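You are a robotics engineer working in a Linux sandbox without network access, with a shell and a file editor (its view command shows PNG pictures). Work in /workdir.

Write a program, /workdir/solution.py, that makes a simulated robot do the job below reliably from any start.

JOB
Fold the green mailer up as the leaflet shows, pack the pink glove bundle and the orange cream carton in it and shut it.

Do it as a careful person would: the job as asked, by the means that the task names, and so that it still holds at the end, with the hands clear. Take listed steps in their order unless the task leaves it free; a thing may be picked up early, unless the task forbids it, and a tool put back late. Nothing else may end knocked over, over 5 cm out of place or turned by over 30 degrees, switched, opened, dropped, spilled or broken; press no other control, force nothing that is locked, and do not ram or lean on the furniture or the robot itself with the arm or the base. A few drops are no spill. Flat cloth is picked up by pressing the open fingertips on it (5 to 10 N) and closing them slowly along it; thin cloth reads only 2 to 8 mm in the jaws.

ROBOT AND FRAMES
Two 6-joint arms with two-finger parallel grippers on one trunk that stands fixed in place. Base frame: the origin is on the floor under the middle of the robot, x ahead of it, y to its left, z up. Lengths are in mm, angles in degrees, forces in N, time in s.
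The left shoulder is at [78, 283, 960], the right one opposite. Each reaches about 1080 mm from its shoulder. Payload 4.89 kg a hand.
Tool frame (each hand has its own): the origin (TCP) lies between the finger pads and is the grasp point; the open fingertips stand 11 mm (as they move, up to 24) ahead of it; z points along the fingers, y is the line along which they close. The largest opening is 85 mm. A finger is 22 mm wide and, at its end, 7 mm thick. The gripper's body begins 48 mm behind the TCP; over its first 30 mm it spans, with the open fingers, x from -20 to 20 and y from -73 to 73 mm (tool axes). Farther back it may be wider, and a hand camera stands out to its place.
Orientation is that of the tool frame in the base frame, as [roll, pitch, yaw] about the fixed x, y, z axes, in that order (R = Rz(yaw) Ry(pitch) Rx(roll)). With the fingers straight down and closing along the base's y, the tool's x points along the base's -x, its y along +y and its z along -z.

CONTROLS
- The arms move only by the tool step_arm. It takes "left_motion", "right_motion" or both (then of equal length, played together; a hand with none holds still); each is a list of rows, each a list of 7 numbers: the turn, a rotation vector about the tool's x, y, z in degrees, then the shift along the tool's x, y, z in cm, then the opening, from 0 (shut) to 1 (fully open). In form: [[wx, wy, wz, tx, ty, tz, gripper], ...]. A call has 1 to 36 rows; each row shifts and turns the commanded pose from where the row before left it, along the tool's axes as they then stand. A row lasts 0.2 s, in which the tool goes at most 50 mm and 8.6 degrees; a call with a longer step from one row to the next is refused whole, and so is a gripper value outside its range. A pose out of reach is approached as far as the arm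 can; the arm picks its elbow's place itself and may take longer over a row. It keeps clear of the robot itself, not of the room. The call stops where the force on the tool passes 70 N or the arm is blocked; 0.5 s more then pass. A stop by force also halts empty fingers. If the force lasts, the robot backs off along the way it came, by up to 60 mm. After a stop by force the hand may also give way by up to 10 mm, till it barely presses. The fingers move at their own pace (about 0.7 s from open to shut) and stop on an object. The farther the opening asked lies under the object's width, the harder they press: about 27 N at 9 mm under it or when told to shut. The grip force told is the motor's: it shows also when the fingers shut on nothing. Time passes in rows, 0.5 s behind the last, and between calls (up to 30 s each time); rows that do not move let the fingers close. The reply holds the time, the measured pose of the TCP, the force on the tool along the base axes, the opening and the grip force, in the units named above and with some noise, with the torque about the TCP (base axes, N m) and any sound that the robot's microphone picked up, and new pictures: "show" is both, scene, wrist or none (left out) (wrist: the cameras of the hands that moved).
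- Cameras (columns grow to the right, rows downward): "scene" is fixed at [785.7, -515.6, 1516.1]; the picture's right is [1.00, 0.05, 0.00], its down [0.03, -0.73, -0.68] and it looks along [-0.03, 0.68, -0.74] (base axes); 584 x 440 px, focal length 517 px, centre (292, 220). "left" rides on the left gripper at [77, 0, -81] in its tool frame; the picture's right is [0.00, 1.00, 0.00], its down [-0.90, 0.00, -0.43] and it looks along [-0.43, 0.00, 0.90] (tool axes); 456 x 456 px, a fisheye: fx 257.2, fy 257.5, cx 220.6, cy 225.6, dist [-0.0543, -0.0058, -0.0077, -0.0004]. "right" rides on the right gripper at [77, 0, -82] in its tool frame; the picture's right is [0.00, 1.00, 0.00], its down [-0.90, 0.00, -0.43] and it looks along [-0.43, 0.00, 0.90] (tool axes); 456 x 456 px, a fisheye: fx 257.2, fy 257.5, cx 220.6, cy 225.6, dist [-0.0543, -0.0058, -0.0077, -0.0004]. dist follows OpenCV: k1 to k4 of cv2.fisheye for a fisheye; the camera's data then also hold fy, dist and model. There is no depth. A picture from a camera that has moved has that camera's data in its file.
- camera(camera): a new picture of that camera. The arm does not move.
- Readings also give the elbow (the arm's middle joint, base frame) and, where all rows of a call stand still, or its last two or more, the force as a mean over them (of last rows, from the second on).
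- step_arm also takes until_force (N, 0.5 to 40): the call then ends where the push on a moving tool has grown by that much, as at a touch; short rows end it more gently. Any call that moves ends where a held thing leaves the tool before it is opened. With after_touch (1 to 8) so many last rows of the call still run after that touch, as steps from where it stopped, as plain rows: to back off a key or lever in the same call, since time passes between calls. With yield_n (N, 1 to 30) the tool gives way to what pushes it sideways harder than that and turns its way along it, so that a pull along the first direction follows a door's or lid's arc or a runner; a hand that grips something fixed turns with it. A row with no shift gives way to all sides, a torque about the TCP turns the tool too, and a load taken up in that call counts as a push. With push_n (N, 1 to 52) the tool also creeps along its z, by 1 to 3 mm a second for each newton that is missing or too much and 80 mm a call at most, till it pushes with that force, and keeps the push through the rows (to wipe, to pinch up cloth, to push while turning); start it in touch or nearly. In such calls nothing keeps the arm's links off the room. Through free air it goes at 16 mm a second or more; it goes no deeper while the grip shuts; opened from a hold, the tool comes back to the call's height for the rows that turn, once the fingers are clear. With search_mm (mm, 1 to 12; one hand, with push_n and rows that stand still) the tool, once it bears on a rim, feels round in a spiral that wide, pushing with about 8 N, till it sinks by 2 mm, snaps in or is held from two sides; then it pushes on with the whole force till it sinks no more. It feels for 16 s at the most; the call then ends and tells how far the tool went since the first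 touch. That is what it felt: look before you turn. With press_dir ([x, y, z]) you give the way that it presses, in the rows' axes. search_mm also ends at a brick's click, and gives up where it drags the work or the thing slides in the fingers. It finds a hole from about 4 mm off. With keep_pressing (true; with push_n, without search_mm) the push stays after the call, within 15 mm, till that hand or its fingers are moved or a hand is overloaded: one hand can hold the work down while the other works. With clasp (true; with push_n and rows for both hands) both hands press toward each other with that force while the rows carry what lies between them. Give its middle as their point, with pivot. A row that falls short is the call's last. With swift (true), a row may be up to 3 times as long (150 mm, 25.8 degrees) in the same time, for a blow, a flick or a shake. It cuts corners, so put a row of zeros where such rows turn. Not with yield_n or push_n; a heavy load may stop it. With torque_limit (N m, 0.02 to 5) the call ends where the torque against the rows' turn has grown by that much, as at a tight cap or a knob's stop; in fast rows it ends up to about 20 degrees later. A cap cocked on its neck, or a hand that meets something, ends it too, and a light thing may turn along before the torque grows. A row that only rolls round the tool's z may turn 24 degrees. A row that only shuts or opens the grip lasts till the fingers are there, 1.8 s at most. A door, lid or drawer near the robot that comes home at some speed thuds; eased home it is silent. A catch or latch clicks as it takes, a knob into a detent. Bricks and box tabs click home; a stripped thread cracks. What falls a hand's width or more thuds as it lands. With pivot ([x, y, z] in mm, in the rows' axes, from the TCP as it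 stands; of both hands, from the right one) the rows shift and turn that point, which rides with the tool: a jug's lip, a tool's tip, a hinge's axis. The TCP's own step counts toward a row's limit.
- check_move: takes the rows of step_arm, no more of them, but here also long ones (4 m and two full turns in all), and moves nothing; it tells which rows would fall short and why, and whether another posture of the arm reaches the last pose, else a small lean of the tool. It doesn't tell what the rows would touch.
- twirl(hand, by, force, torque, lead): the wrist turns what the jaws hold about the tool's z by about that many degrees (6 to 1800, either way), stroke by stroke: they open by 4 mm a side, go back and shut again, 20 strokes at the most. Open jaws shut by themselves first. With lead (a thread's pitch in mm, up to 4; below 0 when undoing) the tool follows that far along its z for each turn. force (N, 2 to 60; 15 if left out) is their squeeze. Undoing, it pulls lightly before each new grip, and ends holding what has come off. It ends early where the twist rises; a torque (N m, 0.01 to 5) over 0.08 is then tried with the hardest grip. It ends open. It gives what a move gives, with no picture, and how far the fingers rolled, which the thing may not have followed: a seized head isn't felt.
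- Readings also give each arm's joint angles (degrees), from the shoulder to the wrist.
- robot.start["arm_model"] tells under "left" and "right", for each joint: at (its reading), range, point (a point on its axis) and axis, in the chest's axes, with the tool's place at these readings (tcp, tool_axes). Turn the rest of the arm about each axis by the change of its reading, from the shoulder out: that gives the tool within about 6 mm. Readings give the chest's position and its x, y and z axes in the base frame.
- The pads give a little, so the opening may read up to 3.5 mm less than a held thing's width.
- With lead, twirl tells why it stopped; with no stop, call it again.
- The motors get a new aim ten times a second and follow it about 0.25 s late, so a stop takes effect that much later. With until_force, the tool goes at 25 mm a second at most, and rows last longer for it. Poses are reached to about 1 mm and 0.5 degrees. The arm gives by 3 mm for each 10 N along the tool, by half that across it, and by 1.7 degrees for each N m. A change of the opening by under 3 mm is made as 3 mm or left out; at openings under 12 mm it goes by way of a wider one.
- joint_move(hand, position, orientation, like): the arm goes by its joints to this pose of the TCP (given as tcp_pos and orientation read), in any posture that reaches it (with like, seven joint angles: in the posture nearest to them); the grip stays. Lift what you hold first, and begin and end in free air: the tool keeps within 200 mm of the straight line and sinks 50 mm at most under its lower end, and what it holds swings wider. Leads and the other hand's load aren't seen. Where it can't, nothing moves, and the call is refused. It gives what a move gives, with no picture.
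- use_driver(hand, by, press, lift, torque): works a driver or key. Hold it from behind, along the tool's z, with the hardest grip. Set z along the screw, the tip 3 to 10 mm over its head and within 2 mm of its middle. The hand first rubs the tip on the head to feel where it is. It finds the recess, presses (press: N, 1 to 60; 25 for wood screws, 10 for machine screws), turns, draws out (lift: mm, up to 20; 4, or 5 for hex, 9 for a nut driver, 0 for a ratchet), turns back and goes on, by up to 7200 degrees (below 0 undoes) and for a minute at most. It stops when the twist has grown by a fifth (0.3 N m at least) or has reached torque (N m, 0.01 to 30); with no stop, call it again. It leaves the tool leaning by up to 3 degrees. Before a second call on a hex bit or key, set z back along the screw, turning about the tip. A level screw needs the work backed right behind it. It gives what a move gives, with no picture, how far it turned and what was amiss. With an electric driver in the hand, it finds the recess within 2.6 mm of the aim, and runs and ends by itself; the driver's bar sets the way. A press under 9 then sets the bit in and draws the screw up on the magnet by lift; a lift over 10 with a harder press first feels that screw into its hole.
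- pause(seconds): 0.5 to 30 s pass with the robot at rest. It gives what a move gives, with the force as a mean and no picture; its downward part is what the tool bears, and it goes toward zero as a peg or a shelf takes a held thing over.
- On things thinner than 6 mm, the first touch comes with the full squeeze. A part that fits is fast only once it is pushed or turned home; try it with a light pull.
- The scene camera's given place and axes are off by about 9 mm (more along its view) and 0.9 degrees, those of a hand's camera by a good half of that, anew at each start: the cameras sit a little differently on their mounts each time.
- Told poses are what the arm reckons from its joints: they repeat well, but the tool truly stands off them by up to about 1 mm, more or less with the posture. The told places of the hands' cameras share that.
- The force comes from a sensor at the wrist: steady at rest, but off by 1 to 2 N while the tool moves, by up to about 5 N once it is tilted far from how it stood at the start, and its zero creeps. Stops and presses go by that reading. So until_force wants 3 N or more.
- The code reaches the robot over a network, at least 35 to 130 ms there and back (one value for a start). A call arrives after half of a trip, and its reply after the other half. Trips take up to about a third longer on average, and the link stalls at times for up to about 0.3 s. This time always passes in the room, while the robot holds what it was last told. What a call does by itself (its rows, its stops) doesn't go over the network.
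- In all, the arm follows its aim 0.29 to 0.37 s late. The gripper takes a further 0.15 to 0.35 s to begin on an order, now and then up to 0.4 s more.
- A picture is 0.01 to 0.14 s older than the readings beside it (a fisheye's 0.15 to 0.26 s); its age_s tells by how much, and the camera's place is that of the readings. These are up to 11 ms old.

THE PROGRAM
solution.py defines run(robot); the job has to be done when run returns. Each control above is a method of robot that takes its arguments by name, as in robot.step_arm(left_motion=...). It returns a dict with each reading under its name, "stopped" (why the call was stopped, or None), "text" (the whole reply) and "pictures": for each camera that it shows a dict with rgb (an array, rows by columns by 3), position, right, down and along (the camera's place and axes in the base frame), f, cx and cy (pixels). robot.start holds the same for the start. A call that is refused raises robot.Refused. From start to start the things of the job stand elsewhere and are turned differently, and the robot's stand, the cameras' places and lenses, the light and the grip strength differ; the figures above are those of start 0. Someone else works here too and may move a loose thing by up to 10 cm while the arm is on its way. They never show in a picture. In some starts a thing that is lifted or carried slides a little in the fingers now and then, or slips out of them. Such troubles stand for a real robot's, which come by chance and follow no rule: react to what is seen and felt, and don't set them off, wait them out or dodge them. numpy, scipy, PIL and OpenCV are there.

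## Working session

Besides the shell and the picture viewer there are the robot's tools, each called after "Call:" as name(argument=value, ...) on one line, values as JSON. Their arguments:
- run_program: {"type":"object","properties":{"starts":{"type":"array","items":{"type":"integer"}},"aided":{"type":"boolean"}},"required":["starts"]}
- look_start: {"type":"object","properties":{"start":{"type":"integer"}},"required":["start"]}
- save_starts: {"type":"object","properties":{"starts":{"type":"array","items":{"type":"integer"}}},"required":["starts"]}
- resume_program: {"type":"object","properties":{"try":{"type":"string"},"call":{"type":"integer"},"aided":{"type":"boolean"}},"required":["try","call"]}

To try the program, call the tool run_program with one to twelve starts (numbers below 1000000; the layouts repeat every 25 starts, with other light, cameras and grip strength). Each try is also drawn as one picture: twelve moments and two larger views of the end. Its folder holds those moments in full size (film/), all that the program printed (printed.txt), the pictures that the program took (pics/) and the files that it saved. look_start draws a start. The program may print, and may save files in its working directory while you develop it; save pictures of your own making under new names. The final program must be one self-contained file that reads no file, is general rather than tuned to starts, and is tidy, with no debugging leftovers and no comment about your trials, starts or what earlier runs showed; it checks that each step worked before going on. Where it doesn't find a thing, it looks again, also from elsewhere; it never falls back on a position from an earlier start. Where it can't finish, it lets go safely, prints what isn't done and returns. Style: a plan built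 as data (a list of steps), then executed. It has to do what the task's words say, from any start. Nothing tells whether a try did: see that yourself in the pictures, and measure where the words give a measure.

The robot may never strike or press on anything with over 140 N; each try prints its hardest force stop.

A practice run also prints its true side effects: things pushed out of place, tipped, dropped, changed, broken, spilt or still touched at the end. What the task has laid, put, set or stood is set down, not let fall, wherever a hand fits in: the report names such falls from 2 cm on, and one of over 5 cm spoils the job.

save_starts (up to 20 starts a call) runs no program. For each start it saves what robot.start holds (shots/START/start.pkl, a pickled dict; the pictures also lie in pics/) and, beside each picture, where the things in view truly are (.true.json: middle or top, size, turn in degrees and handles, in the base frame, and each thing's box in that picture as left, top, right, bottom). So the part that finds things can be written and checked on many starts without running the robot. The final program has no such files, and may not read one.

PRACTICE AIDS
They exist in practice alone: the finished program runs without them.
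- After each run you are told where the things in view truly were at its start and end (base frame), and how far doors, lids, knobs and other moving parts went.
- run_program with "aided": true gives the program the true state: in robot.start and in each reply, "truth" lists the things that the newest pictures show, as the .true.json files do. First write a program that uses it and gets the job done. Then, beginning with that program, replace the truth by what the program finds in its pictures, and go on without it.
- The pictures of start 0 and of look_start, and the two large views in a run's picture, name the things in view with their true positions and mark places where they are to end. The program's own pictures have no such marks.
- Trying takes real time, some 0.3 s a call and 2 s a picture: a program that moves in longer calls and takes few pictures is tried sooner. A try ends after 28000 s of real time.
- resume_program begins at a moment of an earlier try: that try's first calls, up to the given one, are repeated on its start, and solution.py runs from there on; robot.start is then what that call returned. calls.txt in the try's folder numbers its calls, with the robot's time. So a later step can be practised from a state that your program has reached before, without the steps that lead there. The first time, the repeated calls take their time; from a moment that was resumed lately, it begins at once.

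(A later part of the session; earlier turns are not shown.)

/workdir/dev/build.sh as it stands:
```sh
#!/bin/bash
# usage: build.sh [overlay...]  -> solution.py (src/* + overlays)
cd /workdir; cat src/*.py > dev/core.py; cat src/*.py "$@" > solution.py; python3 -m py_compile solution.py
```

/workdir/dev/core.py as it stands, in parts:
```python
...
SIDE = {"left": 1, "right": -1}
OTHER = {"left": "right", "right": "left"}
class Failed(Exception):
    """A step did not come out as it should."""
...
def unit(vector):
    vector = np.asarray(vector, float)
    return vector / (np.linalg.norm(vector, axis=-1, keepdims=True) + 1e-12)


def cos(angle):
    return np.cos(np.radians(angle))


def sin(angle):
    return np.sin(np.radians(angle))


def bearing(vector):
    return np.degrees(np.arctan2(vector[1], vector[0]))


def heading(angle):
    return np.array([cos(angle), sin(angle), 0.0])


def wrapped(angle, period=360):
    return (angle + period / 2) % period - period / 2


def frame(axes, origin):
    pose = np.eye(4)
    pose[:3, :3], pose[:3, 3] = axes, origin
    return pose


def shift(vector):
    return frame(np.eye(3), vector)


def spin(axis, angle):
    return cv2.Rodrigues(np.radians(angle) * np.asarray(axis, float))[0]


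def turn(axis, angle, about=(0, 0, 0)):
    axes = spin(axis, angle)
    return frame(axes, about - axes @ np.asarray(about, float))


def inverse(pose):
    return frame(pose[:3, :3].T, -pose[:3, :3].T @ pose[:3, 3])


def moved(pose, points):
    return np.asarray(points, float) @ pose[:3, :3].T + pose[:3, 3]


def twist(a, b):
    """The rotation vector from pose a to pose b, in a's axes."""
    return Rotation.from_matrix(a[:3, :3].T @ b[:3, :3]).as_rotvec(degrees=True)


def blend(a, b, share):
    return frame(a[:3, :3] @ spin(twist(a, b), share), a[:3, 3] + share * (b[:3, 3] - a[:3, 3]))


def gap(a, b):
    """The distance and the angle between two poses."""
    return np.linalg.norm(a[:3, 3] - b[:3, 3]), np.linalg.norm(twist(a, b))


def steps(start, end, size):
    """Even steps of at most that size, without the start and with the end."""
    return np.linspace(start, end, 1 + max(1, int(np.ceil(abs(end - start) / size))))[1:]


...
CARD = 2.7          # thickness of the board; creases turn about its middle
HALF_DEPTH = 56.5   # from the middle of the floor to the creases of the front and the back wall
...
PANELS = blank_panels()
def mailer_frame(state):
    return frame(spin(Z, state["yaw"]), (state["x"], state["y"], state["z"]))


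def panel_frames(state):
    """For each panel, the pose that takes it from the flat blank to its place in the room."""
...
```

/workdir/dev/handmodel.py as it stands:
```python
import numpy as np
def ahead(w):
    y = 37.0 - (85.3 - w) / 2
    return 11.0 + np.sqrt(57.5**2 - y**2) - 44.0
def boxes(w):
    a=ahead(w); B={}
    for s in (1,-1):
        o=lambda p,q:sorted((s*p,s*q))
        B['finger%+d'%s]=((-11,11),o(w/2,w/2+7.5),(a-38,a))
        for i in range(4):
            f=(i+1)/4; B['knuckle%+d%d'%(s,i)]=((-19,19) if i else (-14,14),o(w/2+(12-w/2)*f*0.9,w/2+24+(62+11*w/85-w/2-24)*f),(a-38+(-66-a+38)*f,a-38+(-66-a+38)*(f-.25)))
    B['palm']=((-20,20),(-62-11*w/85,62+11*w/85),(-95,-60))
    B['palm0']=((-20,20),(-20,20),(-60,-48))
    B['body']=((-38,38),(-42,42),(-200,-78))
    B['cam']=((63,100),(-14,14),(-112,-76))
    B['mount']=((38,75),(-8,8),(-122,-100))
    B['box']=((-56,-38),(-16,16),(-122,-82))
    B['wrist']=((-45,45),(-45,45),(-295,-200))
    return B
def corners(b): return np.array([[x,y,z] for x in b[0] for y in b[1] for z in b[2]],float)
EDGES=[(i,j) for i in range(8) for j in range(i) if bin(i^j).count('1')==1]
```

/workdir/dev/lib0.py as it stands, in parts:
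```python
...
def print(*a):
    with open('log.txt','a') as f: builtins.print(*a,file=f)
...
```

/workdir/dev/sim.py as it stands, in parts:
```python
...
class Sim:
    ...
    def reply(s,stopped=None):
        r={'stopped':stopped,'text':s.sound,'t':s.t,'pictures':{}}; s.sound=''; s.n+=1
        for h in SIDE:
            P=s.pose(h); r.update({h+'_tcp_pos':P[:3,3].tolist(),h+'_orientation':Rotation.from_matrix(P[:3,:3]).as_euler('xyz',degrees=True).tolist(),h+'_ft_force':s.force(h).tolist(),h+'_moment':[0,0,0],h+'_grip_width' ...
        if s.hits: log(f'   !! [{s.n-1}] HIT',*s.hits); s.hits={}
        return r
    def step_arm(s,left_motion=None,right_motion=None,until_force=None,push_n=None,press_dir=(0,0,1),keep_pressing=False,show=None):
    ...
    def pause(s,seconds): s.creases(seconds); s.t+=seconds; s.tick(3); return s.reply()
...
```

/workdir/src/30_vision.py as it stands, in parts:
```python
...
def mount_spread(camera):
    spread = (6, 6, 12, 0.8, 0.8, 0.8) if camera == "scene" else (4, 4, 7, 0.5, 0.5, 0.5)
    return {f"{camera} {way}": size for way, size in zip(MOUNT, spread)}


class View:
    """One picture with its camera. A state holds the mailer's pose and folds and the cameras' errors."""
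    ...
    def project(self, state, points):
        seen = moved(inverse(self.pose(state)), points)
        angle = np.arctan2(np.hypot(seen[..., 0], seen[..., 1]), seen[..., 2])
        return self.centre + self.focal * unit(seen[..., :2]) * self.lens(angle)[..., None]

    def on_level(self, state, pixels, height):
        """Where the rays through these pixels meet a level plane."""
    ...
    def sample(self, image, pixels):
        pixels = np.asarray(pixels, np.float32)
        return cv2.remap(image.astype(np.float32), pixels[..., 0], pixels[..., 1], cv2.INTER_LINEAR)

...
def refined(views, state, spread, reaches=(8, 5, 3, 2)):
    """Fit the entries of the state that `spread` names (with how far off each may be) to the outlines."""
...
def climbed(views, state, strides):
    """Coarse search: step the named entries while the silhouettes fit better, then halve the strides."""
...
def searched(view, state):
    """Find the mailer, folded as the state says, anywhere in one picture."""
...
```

View /workdir/tmp/a.png

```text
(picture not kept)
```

```bash
cd /workdir && sed -i "s/B\['cam'\]=.*/B['cam']=((63,100),(-14,14),(-112,-76))/; s/B\['mount'\]=.*/B['mount']=((38,75),(-8,8),(-122,-100))/; s/B\['box'\]=.*/B['box']=((-56,-38),(-16,16),(-122,-82))/" dev/handmodel.py
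cat > src/40_motion.py <<'E'
# ---------------------------------------------------------------- moving

WIDE = 85.0                 # the largest opening
FINGER = (11.0, 7.5)        # half the width and the thickness of a finger


def tip_length(opening):
    """How far the fingertips stand ahead of the TCP; they swing on links."""
    return np.sqrt(57.5 ** 2 - (opening / 2 - 5.5) ** 2) - 33.0


def pointing(azimuth, lean, roll=0):
    """Tool axes with the fingers `lean` off straight down toward `azimuth`; at roll 0 the camera is on top."""
    return spin(Z, azimuth) @ spin(Y, -lean) @ np.diag([1.0, -1, -1]) @ spin(Z, roll)


def tips_at(point, axes, opening=0):
    """The tool pose that has the middle of the fingertips at this point."""
    return frame(axes, point - tip_length(opening) * axes[:, 2])


def tips_on(point, normal, axes, opening=0):
    """The tool pose in which the fingertips just touch a plane, over this point of it."""
    bulk = abs(normal @ axes[:, :2]) @ (FINGER[0], FINGER[1] + opening / 2)
    return tips_at(point + bulk * normal, axes, opening)


def backed(pose, distance):
    return pose @ shift(-distance * Z)


def raised(pose, height):
    return shift(height * Z) @ pose


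def subdivided(paths, pace, swing):
    """Fill in equally long lists of poses, so that no step is longer than `pace` or turns more than `swing`."""
    filled = [[path[0]] for path in paths]
    for i in range(1, len(paths[0])):
        size = max(max(np.divide(gap(path[i - 1], path[i]), (pace, swing))) for path in paths)
        for path, fine in zip(paths, filled):
            fine += [blend(path[i - 1], path[i], share) for share in steps(0, 1, 1 / max(size - 1e-6, 1))]
    return filled


class Arm:
    """The kinematics of one arm, to tell beforehand whether it can follow a path."""

    def __init__(self, start, hand):
        model = start["arm_model"][hand]
        self.real = np.linalg.norm(model["axis"], axis=1) > 0.5
        self.rest, self.points, self.limits = (np.array(model[k])[self.real] for k in ("at", "point", "range"))
        self.axes = unit(model["axis"])[self.real]
        self.chest = frame(np.transpose(start["chest axes"]), start["chest position"])
        self.tool = frame(np.transpose(model["tool_axes"]), model["tcp"])
        self.base = moved(self.chest, self.points[0])

    def forward(self, joints):
        """The tool's pose, and each joint's point and axis."""
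        pose, points, axes = self.chest, [], []
        for point, axis, angle in zip(self.points, self.axes, joints - self.rest):
            points.append(moved(pose, point))
            axes.append(pose[:3, :3] @ axis)
            pose = pose @ turn(axis, angle, point)
        return pose @ self.tool, np.array(points), np.array(axes)

    def follow(self, joints, path, margin=4):
        """The joint angles at the end of the path, or None if it leaves the arm's range."""
        for goal in subdivided([path], 60, 15)[0]:
            for _ in range(12):
                pose, points, axes = self.forward(joints)
                error = np.r_[goal[:3, 3] - pose[:3, 3], 200 * pose[:3, :3] @ np.radians(twist(pose, goal))]
                if np.linalg.norm(error) < 1:
                    break
                slopes = np.c_[np.cross(axes, pose[:3, 3] - points), 200 * axes]
                change = np.degrees(np.linalg.solve(slopes @ slopes.T + 25 * np.eye(len(joints)), slopes @ error))
                joints = joints + change / max(1, abs(change).max() / 10)
            else:
                return None
            if (joints < self.limits[:, 0] + margin).any() or (joints > self.limits[:, 1] - margin).any():
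                return None
        return joints


class Hands:
    """Both hands, moved through poses in the base frame."""

    def __init__(self, robot):
        self.robot, self.reply = robot, robot.start
        self.arms = {hand: Arm(robot.start, hand) for hand in SIDE}
        self.aim = {hand: self.pose(hand) for hand in SIDE}
        self.opening = dict.fromkeys(SIDE, WIDE)
        self.heard = ""

    def pose(self, hand):
        axes = Rotation.from_euler("xyz", self.reply[f"{hand}_orientation"], degrees=True).as_matrix()
        return frame(axes, self.reply[f"{hand}_tcp_pos"])

    def force(self, hand):
        return np.array(self.reply[f"{hand}_ft_force"])

    def width(self, hand):
        return self.reply[f"{hand}_grip_width"]

    def can(self, hand, path):
        arm = self.arms[hand]
        return arm.follow(np.array(self.reply[f"{hand}_joint angles"])[arm.real], [self.aim[hand], *path]) is not None

    def move(self, paths, openings=None, pace=45, swing=8.4, rest=0, **options):
        """Play the hands' paths together. Tells whether a touch that was asked for ended them."""
        self.opening.update(openings or {})
        count = max(len(path) for path in paths.values())
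        whole = [[self.aim[hand], *path] for hand, path in paths.items()]
        fine = subdivided([path + path[-1:] * (1 + count + rest - len(path)) for path in whole], pace, swing)
        for first in range(0, len(fine[0]) - 1, 36):
            pieces = {hand: path[first:first + 37] for hand, path in zip(paths, fine)}
            rows = {f"{hand}_motion": [
                np.r_[twist(a, b), (inverse(a) @ b)[:3, 3] / 10, self.opening[hand] / WIDE].round(6).tolist()
                for a, b in zip(piece, piece[1:])] for hand, piece in pieces.items()}
            self.reply = self.robot.step_arm(**rows, **options)
            self.heard += self.reply["text"]
            stopped = self.reply["stopped"]
            misses = {hand: max(gap(piece[-1], self.pose(hand))) for hand, piece in pieces.items()}
            astray = "push_n" not in options and max(misses.values()) > 12
            for hand, piece in pieces.items():
                self.aim[hand] = self.pose(hand) if stopped or astray or "push_n" in options else piece[-1]
            if stopped and "until_force" in options:
                return True
            if stopped or astray:
                raise Failed(stopped or "a hand fell short of its aim")
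        return False

    def go(self, hand, path, opening=None, **options):
        return self.move({hand: path}, None if opening is None else {hand: opening}, **options)

    def grip(self, hand, opening):
        if opening != self.opening[hand]:
            self.go(hand, [], opening, rest=3)

    def press(self, hand, force, path=(), **options):
        """Push straight down with this force."""
        self.go(hand, list(path), push_n=force, press_dir=(-self.aim[hand][2, :3]).tolist(), **options)

    def route(self, hand, goal, height=0):
        """A path through free air, no lower than `height`, on which the wrist turns the way that it can."""
        start = self.aim[hand]
        up, over = (raised(pose, max(0, height - pose[2, 3])) for pose in (start, goal))
        middle = (up[:3, 3] + over[:3, 3]) / 2
        unwound = frame(pointing(bearing(self.arms[hand].base - middle), 0), middle)
        for path in ([up, over, goal], [up, unwound, over, goal]):
            if self.can(hand, path):
                return path
        return None

    def travel(self, hand, goal, height=0, opening=None):
        path = self.route(hand, goal, height)
        if path is None:
            raise Failed(f"the {hand} hand cannot reach its next place")
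        self.go(hand, path, opening)


E
cat > src/50_bench.py <<'E'
# ---------------------------------------------------------------- the workplace

PLACE = {"x": 10, "y": 10, "yaw": 4}


class Bench:
    """The hands, and what is known of the mailer, the table and the cameras."""

    def __init__(self, robot):
        self.robot, self.hands = robot, Hands(robot)
        self.state = {"x": 0, "y": 0, "z": 750, "yaw": 0, **dict.fromkeys(PANELS, 0)}
        for camera in ("scene", *SIDE):
            self.state.update(dict.fromkeys(mount_spread(camera), 0))
        self.edge = None    # a frame on the table's near edge, with x into the table
        self.tray = None    # points of the tray
        self.near = None    # the hand that is nearer to the blank

    @property
    def mailer(self):
        return mailer_frame(self.state)

    def views(self, *cameras):
        return [View(camera, self.robot.camera(camera=camera)["pictures"][camera]) for camera in cameras]

    def measure(self, cameras, *folds):
        """Look where the mailer lies and how far these creases are folded. Tells how far it has moved."""
        views = self.views("scene", *cameras)
        before = self.mailer
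        spread = {**PLACE, **dict.fromkeys(folds, 15)}
        state = refined(views, climbed(views, self.state, dict.fromkeys(folds, 16)), spread)
        if misfit(views, state) > 0.02:
            again = climbed(views, searched(views[0], self.state), dict.fromkeys(folds, 16))
            state = min(state, refined(views, again, spread), key=lambda trial: misfit(views, trial))
        self.state = state
        self.note(views, folds)
        distance, angle = gap(before, self.mailer)
        return distance + 2 * angle

    def note(self, views, folds):
        pass

    def travel(self, hand, goal, height=0, opening=None):
        self.hands.travel(hand, goal, self.state["z"] + height, opening)

    def from_side(self, hand, lean, roll=90, slant=0):
        """Tool axes of a hand that reaches in from its own side of the mailer, with the camera toward the front.

        With a slant, it comes from nearer the front.
        """
        s = SIDE[hand]
        return pointing(self.state["yaw"] - s * (90 - slant), lean, s * roll)

    def against(self, panel, point, axes, folds=None):
        """The tool pose whose shut fingertips touch the outside of a panel, with the creases at these angles."""
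        pose = panel_frames({**self.state, **(folds or {})})[panel]
        return tips_on(moved(pose, (*point, 0)), -pose[:3, 2], axes)

    def hold_down(self, hand, point, axes, opening=0, force=25, height=120):
        """Press on a flat part of the mailer, and keep pressing."""
        pose = tips_on(moved(self.mailer, (*point, CARD)), Z, axes, opening)
        self.travel(hand, raised(pose, 25), height, opening)
        self.hands.go(hand, [raised(pose, 3)], pace=10)
        free = self.hands.force(hand)
        self.hands.press(hand, force, rest=6, keep_pressing=True)
        if (self.hands.force(hand) - free)[2] < force / 2 or abs(self.hands.pose(hand)[2, 3] - pose[2, 3]) > 5:
            raise Failed("the mailer is not held down")

    def lift_off(self, hand, height=100):
        self.hands.go(hand, [raised(self.hands.aim[hand], height)], pace=30)

    def watch(self, hand):
        """Take a hand out to its own side, from where its camera sees the mailer."""
        goal = frame(self.from_side(hand, 50, 0), moved(self.mailer, (-10, SIDE[hand] * 170, 170)))
        self.travel(hand, goal, 150, WIDE)


def misfit(views, state):
    return np.median([view.misfit(state) for view in views])


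E
cat >> src/30_vision.py <<'E'
def table_edge(views, state):
    """A frame on the table's edge nearest to the robot, with x into the table."""
    cell, middle = 3, np.array([state["x"], state["y"], state["z"]])
    span = np.arange(-390, 391, cell)
    grid = np.stack([*np.meshgrid(span, span), np.zeros((len(span),) * 2)], axis=-1)
    votes = 0
    for view in views:
        warmth = cv2.GaussianBlur(view.rgb[..., 0] - view.rgb[..., 2], (0, 0), 1)
        top = view.table & (warmth > 0.62 * np.percentile(warmth[view.table], 70))
        votes = votes + view.sample(top, view.project(state, middle + grid))
    top = cv2.morphologyEx((votes > 1.5).astype(np.uint8), cv2.MORPH_OPEN, np.ones((3, 3), np.uint8))
    points = grid[(top > 0) & (np.linalg.norm(grid, axis=-1) < span[-1])]
    best = (0,)
    for angle in bearing(middle) + np.arange(-75, 76):
        profile = np.histogram(points @ heading(angle), span)[0]
        rise = np.convolve(profile, [1] * 5 + [-3] * 5, "same")[:len(span) // 2 + 10]
        best = max(best, (rise.max(), angle, span[rise.argmax()]))
    if best[0] < 250:
        raise Failed("the table's edge is not in sight")
    return frame(spin(Z, best[1]), middle + best[2] * heading(best[1]))


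def tray_points(view, state):
    """Points round the blue tray."""
    red, green, blue = np.moveaxis(cv2.GaussianBlur(view.rgb, (0, 0), 1), 2, 0)
    count, blobs = cv2.connectedComponents(((blue > 1.5 * red + 5) & (blue > 1.2 * green)).astype(np.uint8))
    beside = cv2.dilate(view.table.astype(np.uint8), np.ones((7, 7), np.uint8)) > 0
    if count < 2:
        raise Failed("the tray is not in sight")
    number = 1 + np.bincount(blobs[beside], minlength=count)[1:].argmax()
    return view.on_level(state, np.argwhere(blobs == number)[::10, ::-1], state["z"] + 5)


E
cat > src/60_steps.py <<'E'
# ---------------------------------------------------------------- the steps

def survey(bench):
    """Find the blank, true up all three cameras on its outline, and find the table's edge and the tray."""
    hands = bench.hands
    whole = {"x": 40, "y": 40, "z": 40, "yaw": 5}
    views = bench.views("scene")
    state = refined(views, searched(views[0], bench.state), whole)
    middle = moved(mailer_frame(state), 30 * X)
    views = []
    for hand, s in SIDE.items():
        home = hands.aim[hand]
        way = bearing(middle - hands.arms[hand].base)
        for azimuth, lean, roll, distance in ((way, 20, 180, 330), (way, 35, 90 * s, 290), (way - 50 * s, 50, 0, 270)):
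            axes = pointing(azimuth, lean, roll)
            hands.travel(hand, frame(axes, middle - axes @ (LENS + distance * GAZE)), state["z"] + 150)
            views += bench.views(hand)
        aside = frame(home[:3, :3], hands.arms[hand].base + (380, 0, 40))
        hands.travel(hand, aside, state["z"] + 200)
    views += bench.views("scene")
    state = climbed(views[:-1], state, {"x": 12, "y": 12, "z": 12, "yaw": 2})
    state = climbed(views[-1:], state, {"scene pitch": 0.6, "scene pan": 0.6})
    for camera in ("scene", *SIDE):
        whole.update(mount_spread(camera))
    bench.state = refined(views, state, whole, (12, 8, 5, 3, 2))
    bench.note(views, ())
    if max(view.misfit(bench.state) for view in views) > 0.03:
        raise Failed("the pictures do not agree on a flat blank")
    bench.edge = table_edge(views, bench.state)
    bench.tray = tray_points(views[-1], bench.state)
    bench.near = min(SIDE, key=lambda hand: np.linalg.norm(hands.arms[hand].base - middle))


LENS = np.array([77.0, 0, -81])             # a hand's camera, in the tool's frame
GAZE = np.array([-sin(15), 0, cos(15)])     # the middle of what it sees clear of the fingers


def slide_to_edge(bench):
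    """Slide the blank under two fingertips till its front wall stands out over the table's edge."""
    hands, hand = bench.hands, bench.near
    tray = moved(inverse(bench.edge), bench.tray)[:, 1]
    along = max(0, tray.max() + 270) if tray.mean() < 0 else min(0, tray.min() - 270)
    goal = bench.edge @ shift((70, along, 0))
    tips = tips_at(np.array([10, 0, CARD]), pointing(180, 0), WIDE)
    for _ in range(4):
        bench.travel(hand, raised(bench.mailer @ tips, 110), 150, WIDE)
        bench.measure([hand])
        off = inverse(goal) @ bench.mailer
        if abs(off[0, 3]) < 12 and abs(off[1, 3]) < 30 and abs(bearing(off[:, 0])) < 12:
            return
        hands.go(hand, [raised(bench.mailer @ tips, 30), raised(bench.mailer @ tips, 4)], pace=25)
        hands.press(hand, 14, rest=6)
        say(bench, "touch", hand, hands.pose(hand)[2, 3] - (bench.mailer @ tips)[2, 3])
        hands.press(hand, 14, [goal @ inverse(bench.mailer) @ hands.aim[hand]], pace=8, swing=3)
        say(bench, "dragged", hand)
        bench.lift_off(hand, 40)
        bench.state.update(x=goal[0, 3], y=goal[1, 3], yaw=bearing(goal[:, 0]))
    raise Failed("the blank does not slide to the table's edge")


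def raise_front_wall(bench):
    """Push the front wall up from below and well past upright, since the crease springs back."""
    hands, holder, hand = bench.hands, bench.near, OTHER[bench.near]
    s = SIDE[hand]
    bench.hold_down(holder, (15, -s * 35), bench.from_side(holder, 30), force=30)
    way = wrapped(bearing(bench.mailer[:3, 3] - hands.arms[hand].base) - bench.state["yaw"])
    axes = pointing(bench.state["yaw"] + np.clip(way, -40, 40), 45, -90 * s)

    def pushing(angle):
        return bench.against("front wall", (-106, s * 35), axes, {"front wall": angle})

    under = raised(pushing(0), -22)
    outside = shift(-45 * bench.mailer[:3, 0]) @ under
    bench.travel(hand, outside, 100, 0)
    hands.go(hand, [under, *map(pushing, steps(-8, 134, 8))], pace=9, rest=2)
    say(bench, "front", hand)
    bench.robot.pause(seconds=30)
    hands.go(hand, [*map(pushing, steps(134, 60, 12))], pace=14)
    hands.go(hand, [raised(backed(hands.aim[hand], 100), 40)])
    bench.lift_off(holder)
    bench.watch(holder)
    bench.measure(SIDE, "front wall")
    if bench.state["front wall"] < 65:
        raise Failed("the front wall does not stand")


def pinch_front_wall(bench, hand, along=30, lean=35):
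    """Take the front wall by its top. Gives the tool's pose in the frame of the flat wall."""
    hands, s = bench.hands, SIDE[hand]
    upright = turn(Y, 90, PANELS["front wall"].crease)
    grasp = inverse(upright) @ tips_at(np.array([-HALF_DEPTH, s * along, 40]), pointing(-90 * s, lean))
    pose = panel_frames(bench.state)["front wall"] @ grasp
    bench.travel(hand, backed(pose, 70), 110, 40)
    hands.go(hand, [pose], pace=20)
    hands.grip(hand, 0)
    say(bench, "pinched", hand)
    return grasp


def carrying(bench, grasp, tilt=np.eye(4), wall=None):
    """The pose of the hand on the front wall, with the mailer tilted so in its own frame."""
    angle = bench.state["front wall"] if wall is None else wall
    return bench.mailer @ tilt @ turn(Y, angle, PANELS["front wall"].crease) @ grasp


def let_go(bench, hand):
    bench.hands.grip(hand, 40)
    bench.hands.go(hand, [backed(bench.hands.aim[hand], 70)], pace=25)


def slide_to(bench, hand, grasp, x, y, yaw):
    start = bench.mailer
    bench.state.update(x=x, y=y, yaw=yaw)
    held = inverse(bench.mailer) @ carrying(bench, grasp)
    path = [raised(pose @ held, 3) for pose in subdivided([[start, bench.mailer]], 20, 5)[0]]
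    bench.hands.go(hand, path + [bench.mailer @ held], pace=20)


def work_spot(bench, inset):
    """The place and turn of the mailer, clear of the tray and the edge, that both hands reach best."""
    rims = np.vstack([moved(inverse(bench.mailer) @ pose, PANELS[name].rim)
                      for name, pose in panel_frames(bench.state).items()])[::3]
    bases = [arm.base for arm in bench.hands.arms.values()]
    spots = [moved(bench.edge, (inset, along, 0)) for along in range(-300, 301, 10)]
    tray_side = np.sign(moved(inverse(bench.edge), bench.tray)[:, 1].mean())
    best = None
    for spot in spots[::int(tray_side)]:
        yaw = 0.0
        points = moved(frame(spin(Z, yaw), spot), rims)
        if np.linalg.norm(points[:, None, :2] - bench.tray[:, :2], axis=2).min() < 35:
            break
        reach = max(np.linalg.norm(spot - base) for base in bases)
        if best is None or reach < best[0]:
            best = (reach, spot[0], spot[1], yaw)
    if best is None:
        raise Failed("there is no room to work")
    return best[1:]


def raise_back_wall(bench):
    """Tip the blank to get a finger under the lid, hold the floor down, and push the lid up and over."""
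    hands, holder, hand = bench.hands, bench.near, OTHER[bench.near]
    s = SIDE[hand]
    grasp = pinch_front_wall(bench, holder)
    slide_to(bench, holder, grasp, *work_spot(bench, 150))

    def pushing(angle):
        axes = bench.from_side(hand, np.interp(angle, (20, 90), (68, 55)), 0)
        return bench.against("lid", (186, s * np.interp(angle, (20, 90), (110, 100))), axes, {"back wall": angle})

    under = tips_on(moved(bench.mailer, (186, s * 110, 3)), Z, pushing(0)[:3, :3])
    bench.travel(hand, shift(s * 45 * bench.mailer[:3, 1]) @ under, 130, 0)
    wall = bench.state["front wall"]
    hands.go(holder, [carrying(bench, grasp, wall=angle) for angle in steps(wall, wall - 24, 3)])
    say(bench, "tipped", holder, look=hand)
    hands.go(hand, [under], pace=15)
    hands.go(holder, [carrying(bench, grasp, wall=angle) for angle in steps(wall - 24, wall - 7, 3)])
    let_go(bench, holder)
    say(bench, "propped", hand, look=hand)
    bench.hold_down(holder, (10, 0), bench.from_side(holder, 40, slant=15))
    hands.go(hand, [*map(pushing, steps(10, 60, 5))], pace=15)
    say(bench, "back 60", hand, look=hand)
    hands.go(holder, [raised(hands.aim[holder], 20), shift(-s * 170 * bench.mailer[:3, 1]) @ raised(hands.aim[holder], 80)])
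    bench.hold_down(holder, (0, -s * 180), bench.from_side(holder, 45, 0), 70, 30, 60)
    hands.go(hand, [*map(pushing, steps(60, 137, 5))], pace=15, rest=2)
    say(bench, "back 137", hand, look=hand)
    bench.robot.pause(seconds=30)
    hands.go(hand, [*map(pushing, steps(137, 65, 8))], pace=25)
    hands.go(hand, [backed(hands.aim[hand], 130)])
    bench.watch(hand)
    bench.state["back wall"] = 80
    bench.measure(SIDE, "front wall", "back wall")
    if bench.state["back wall"] < 65:
        raise Failed("the back wall does not stand")


def fold_ear(bench, hand, wall, top=155):
    """Push an ear round and well past square."""
    hands, s, ear = bench.hands, SIDE[hand], f"{hand} {wall} ear"
    end = 1 if wall == "back" else -1
    axes = bench.from_side(hand, 45, slant=15 * end)

    def pushing(angle):
        return bench.against(ear, (end * 77, s * 122), axes, {ear: angle})

    bench.travel(hand, backed(pushing(-15), 80), 0, 0)
    hands.go(hand, [pushing(-15)], pace=20)
    for a, b in ((-15, 45), (45, 90), (90, 130), (130, top)):
        hands.go(hand, [*map(pushing, steps(a, b, 10))], pace=9, rest=2)
        say(bench, f"{ear} {b}", hand, look=hand)
    bench.robot.pause(seconds=10)
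    hands.go(hand, [*map(pushing, steps(top, 70, 15))], pace=14)
    hands.go(hand, [backed(hands.aim[hand], 150)])
    bench.state[ear] = 90
    say(bench, f"{ear} free", hand, look=hand)


E
cat > dev/aid.py <<'E'
# ---- development overlay
import pickle, traceback
np.set_printoptions(precision=1, suppress=True, linewidth=200)
def log(*a):
    with open('log.txt', 'a') as f: print(*a, file=f)
def short(n): return ''.join(w[0] for w in n.split())
class Spy:
    def __init__(s, robot, n=0):
        s.r, s.start, s.Refused, s.n, s.seen, s.t = robot, robot.start, robot.Refused, n, {}, 0
    def __getattr__(s, name):
        def call(**k):
            if name != 'camera': s.seen = {}
            r = getattr(s.r, name)(**k); s.n += 1; s.t = r.get('t', s.t)
            if name == 'camera': s.seen.update({t['name']: t for t in r.get('truth') or []})
            for l in r['text'].split('\n'):
                if any(w in l for w in ('sound', 'heard', 'click', 'thud')): log(f'   [{s.n}] ', l[:150])
            if r.get('stopped'): log(f'   [{s.n}] stopped', r['stopped'][:110])
            return r
        return call
def truth_line(bench):
    seen = bench.robot.seen; m = seen.get('green mailer')
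    if not seen: return ''
    return 'TRUE ' + (f"{m['centre'][0]:.0f},{m['centre'][1]:.0f},{m['centre'][2]:.0f} y{wrapped(m['yaw'] + 90):.0f} t{m['tilt']} " if m else '') + ' '.join(f"{short(n[13:])}={t['now']:.0f}" for n, t in sorted(seen.items()) if 'now' in t and n.startswith('green') and abs(t['now']) > 1.6)
def say(bench, tag, hand, *more, look=None):
    h = bench.hands; R = bench.mailer[:3, :3].T
    if look: bench.views(*([look] if isinstance(look, str) else look))
    log(f"[{bench.robot.n}] {tag} {hand[0]} p{(inverse(bench.mailer) @ h.pose(hand))[:3, 3]} e{R @ (h.pose(hand) - h.aim[hand])[:3, 3]} F{R @ h.force(hand)} w{h.width(hand)} oF{R @ h.force(OTHER[hand])}", *more, truth_line(bench) if look else '')
def note(bench, views, folds):
    s = bench.state
    log(f"[{bench.robot.n}] seen {s['x']:.1f},{s['y']:.1f},{s['z']:.1f} y{s['yaw']:.1f}", *[f'{short(n)}={s[n]:.1f}' for n in folds], 'misfit', *[f'{v.misfit(s):.3f}' for v in views], truth_line(bench))
    with open('fits.pkl', 'ab') as f: pickle.dump((bench.robot.n, [(v.camera, v.told) for v in views], dict(s)), f)
Bench.note = note
def snapshot(bench):
    d = {k: v for k, v in vars(bench).items() if k not in ('robot', 'hands')}
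    d['hands'] = {k: v for k, v in vars(bench.hands).items() if k not in ('robot', 'arms', 'reply', 'heard')}
    d['start'] = {k: bench.robot.start[k] for k in ('arm_model', 'chest axes', 'chest position')}
    with open('snaps.pkl', 'ab') as f: pickle.dump((bench.robot.n, d), f)
SNAP = None
def play(robot, plan):
    if SNAP:
        import base64
        n, d = pickle.loads(base64.b64decode(SNAP)); robot = Spy(robot, n); robot.start = {**robot.start, **d.pop('start')}
        bench = Bench(robot); vars(bench.hands).update(d.pop('hands')); vars(bench).update(d)
    else: bench = Bench(Spy(robot))
    try:
        for step, *args in plan:
            step(bench, *args); snapshot(bench)
            log(f'== [{bench.robot.n}] t={bench.robot.t:.0f} done', step.__name__, *args)
            if step is survey: log('edge', bench.edge[:3, 3], bearing(bench.edge[:, 0]), 'n.p %.0f' % (bench.edge[:3, 3] @ bench.edge[:3, 0]), *[np.array([bench.state[k] for k in mount_spread(c)]) for c in SIDE])
    except Exception:
        log(traceback.format_exc()[-900:])
E
cat > dev/x1.py <<'E'
def run(robot):
    play(robot, [(survey,), (slide_to_edge,), (raise_front_wall,), (raise_back_wall,), (lambda b: fold_ear(b, OTHER[b.near], 'front'),), (lambda b: fold_ear(b, OTHER[b.near], 'back'),)])
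E
dev/build.sh dev/aid.py dev/x1.py
```

```text
(no output)
```

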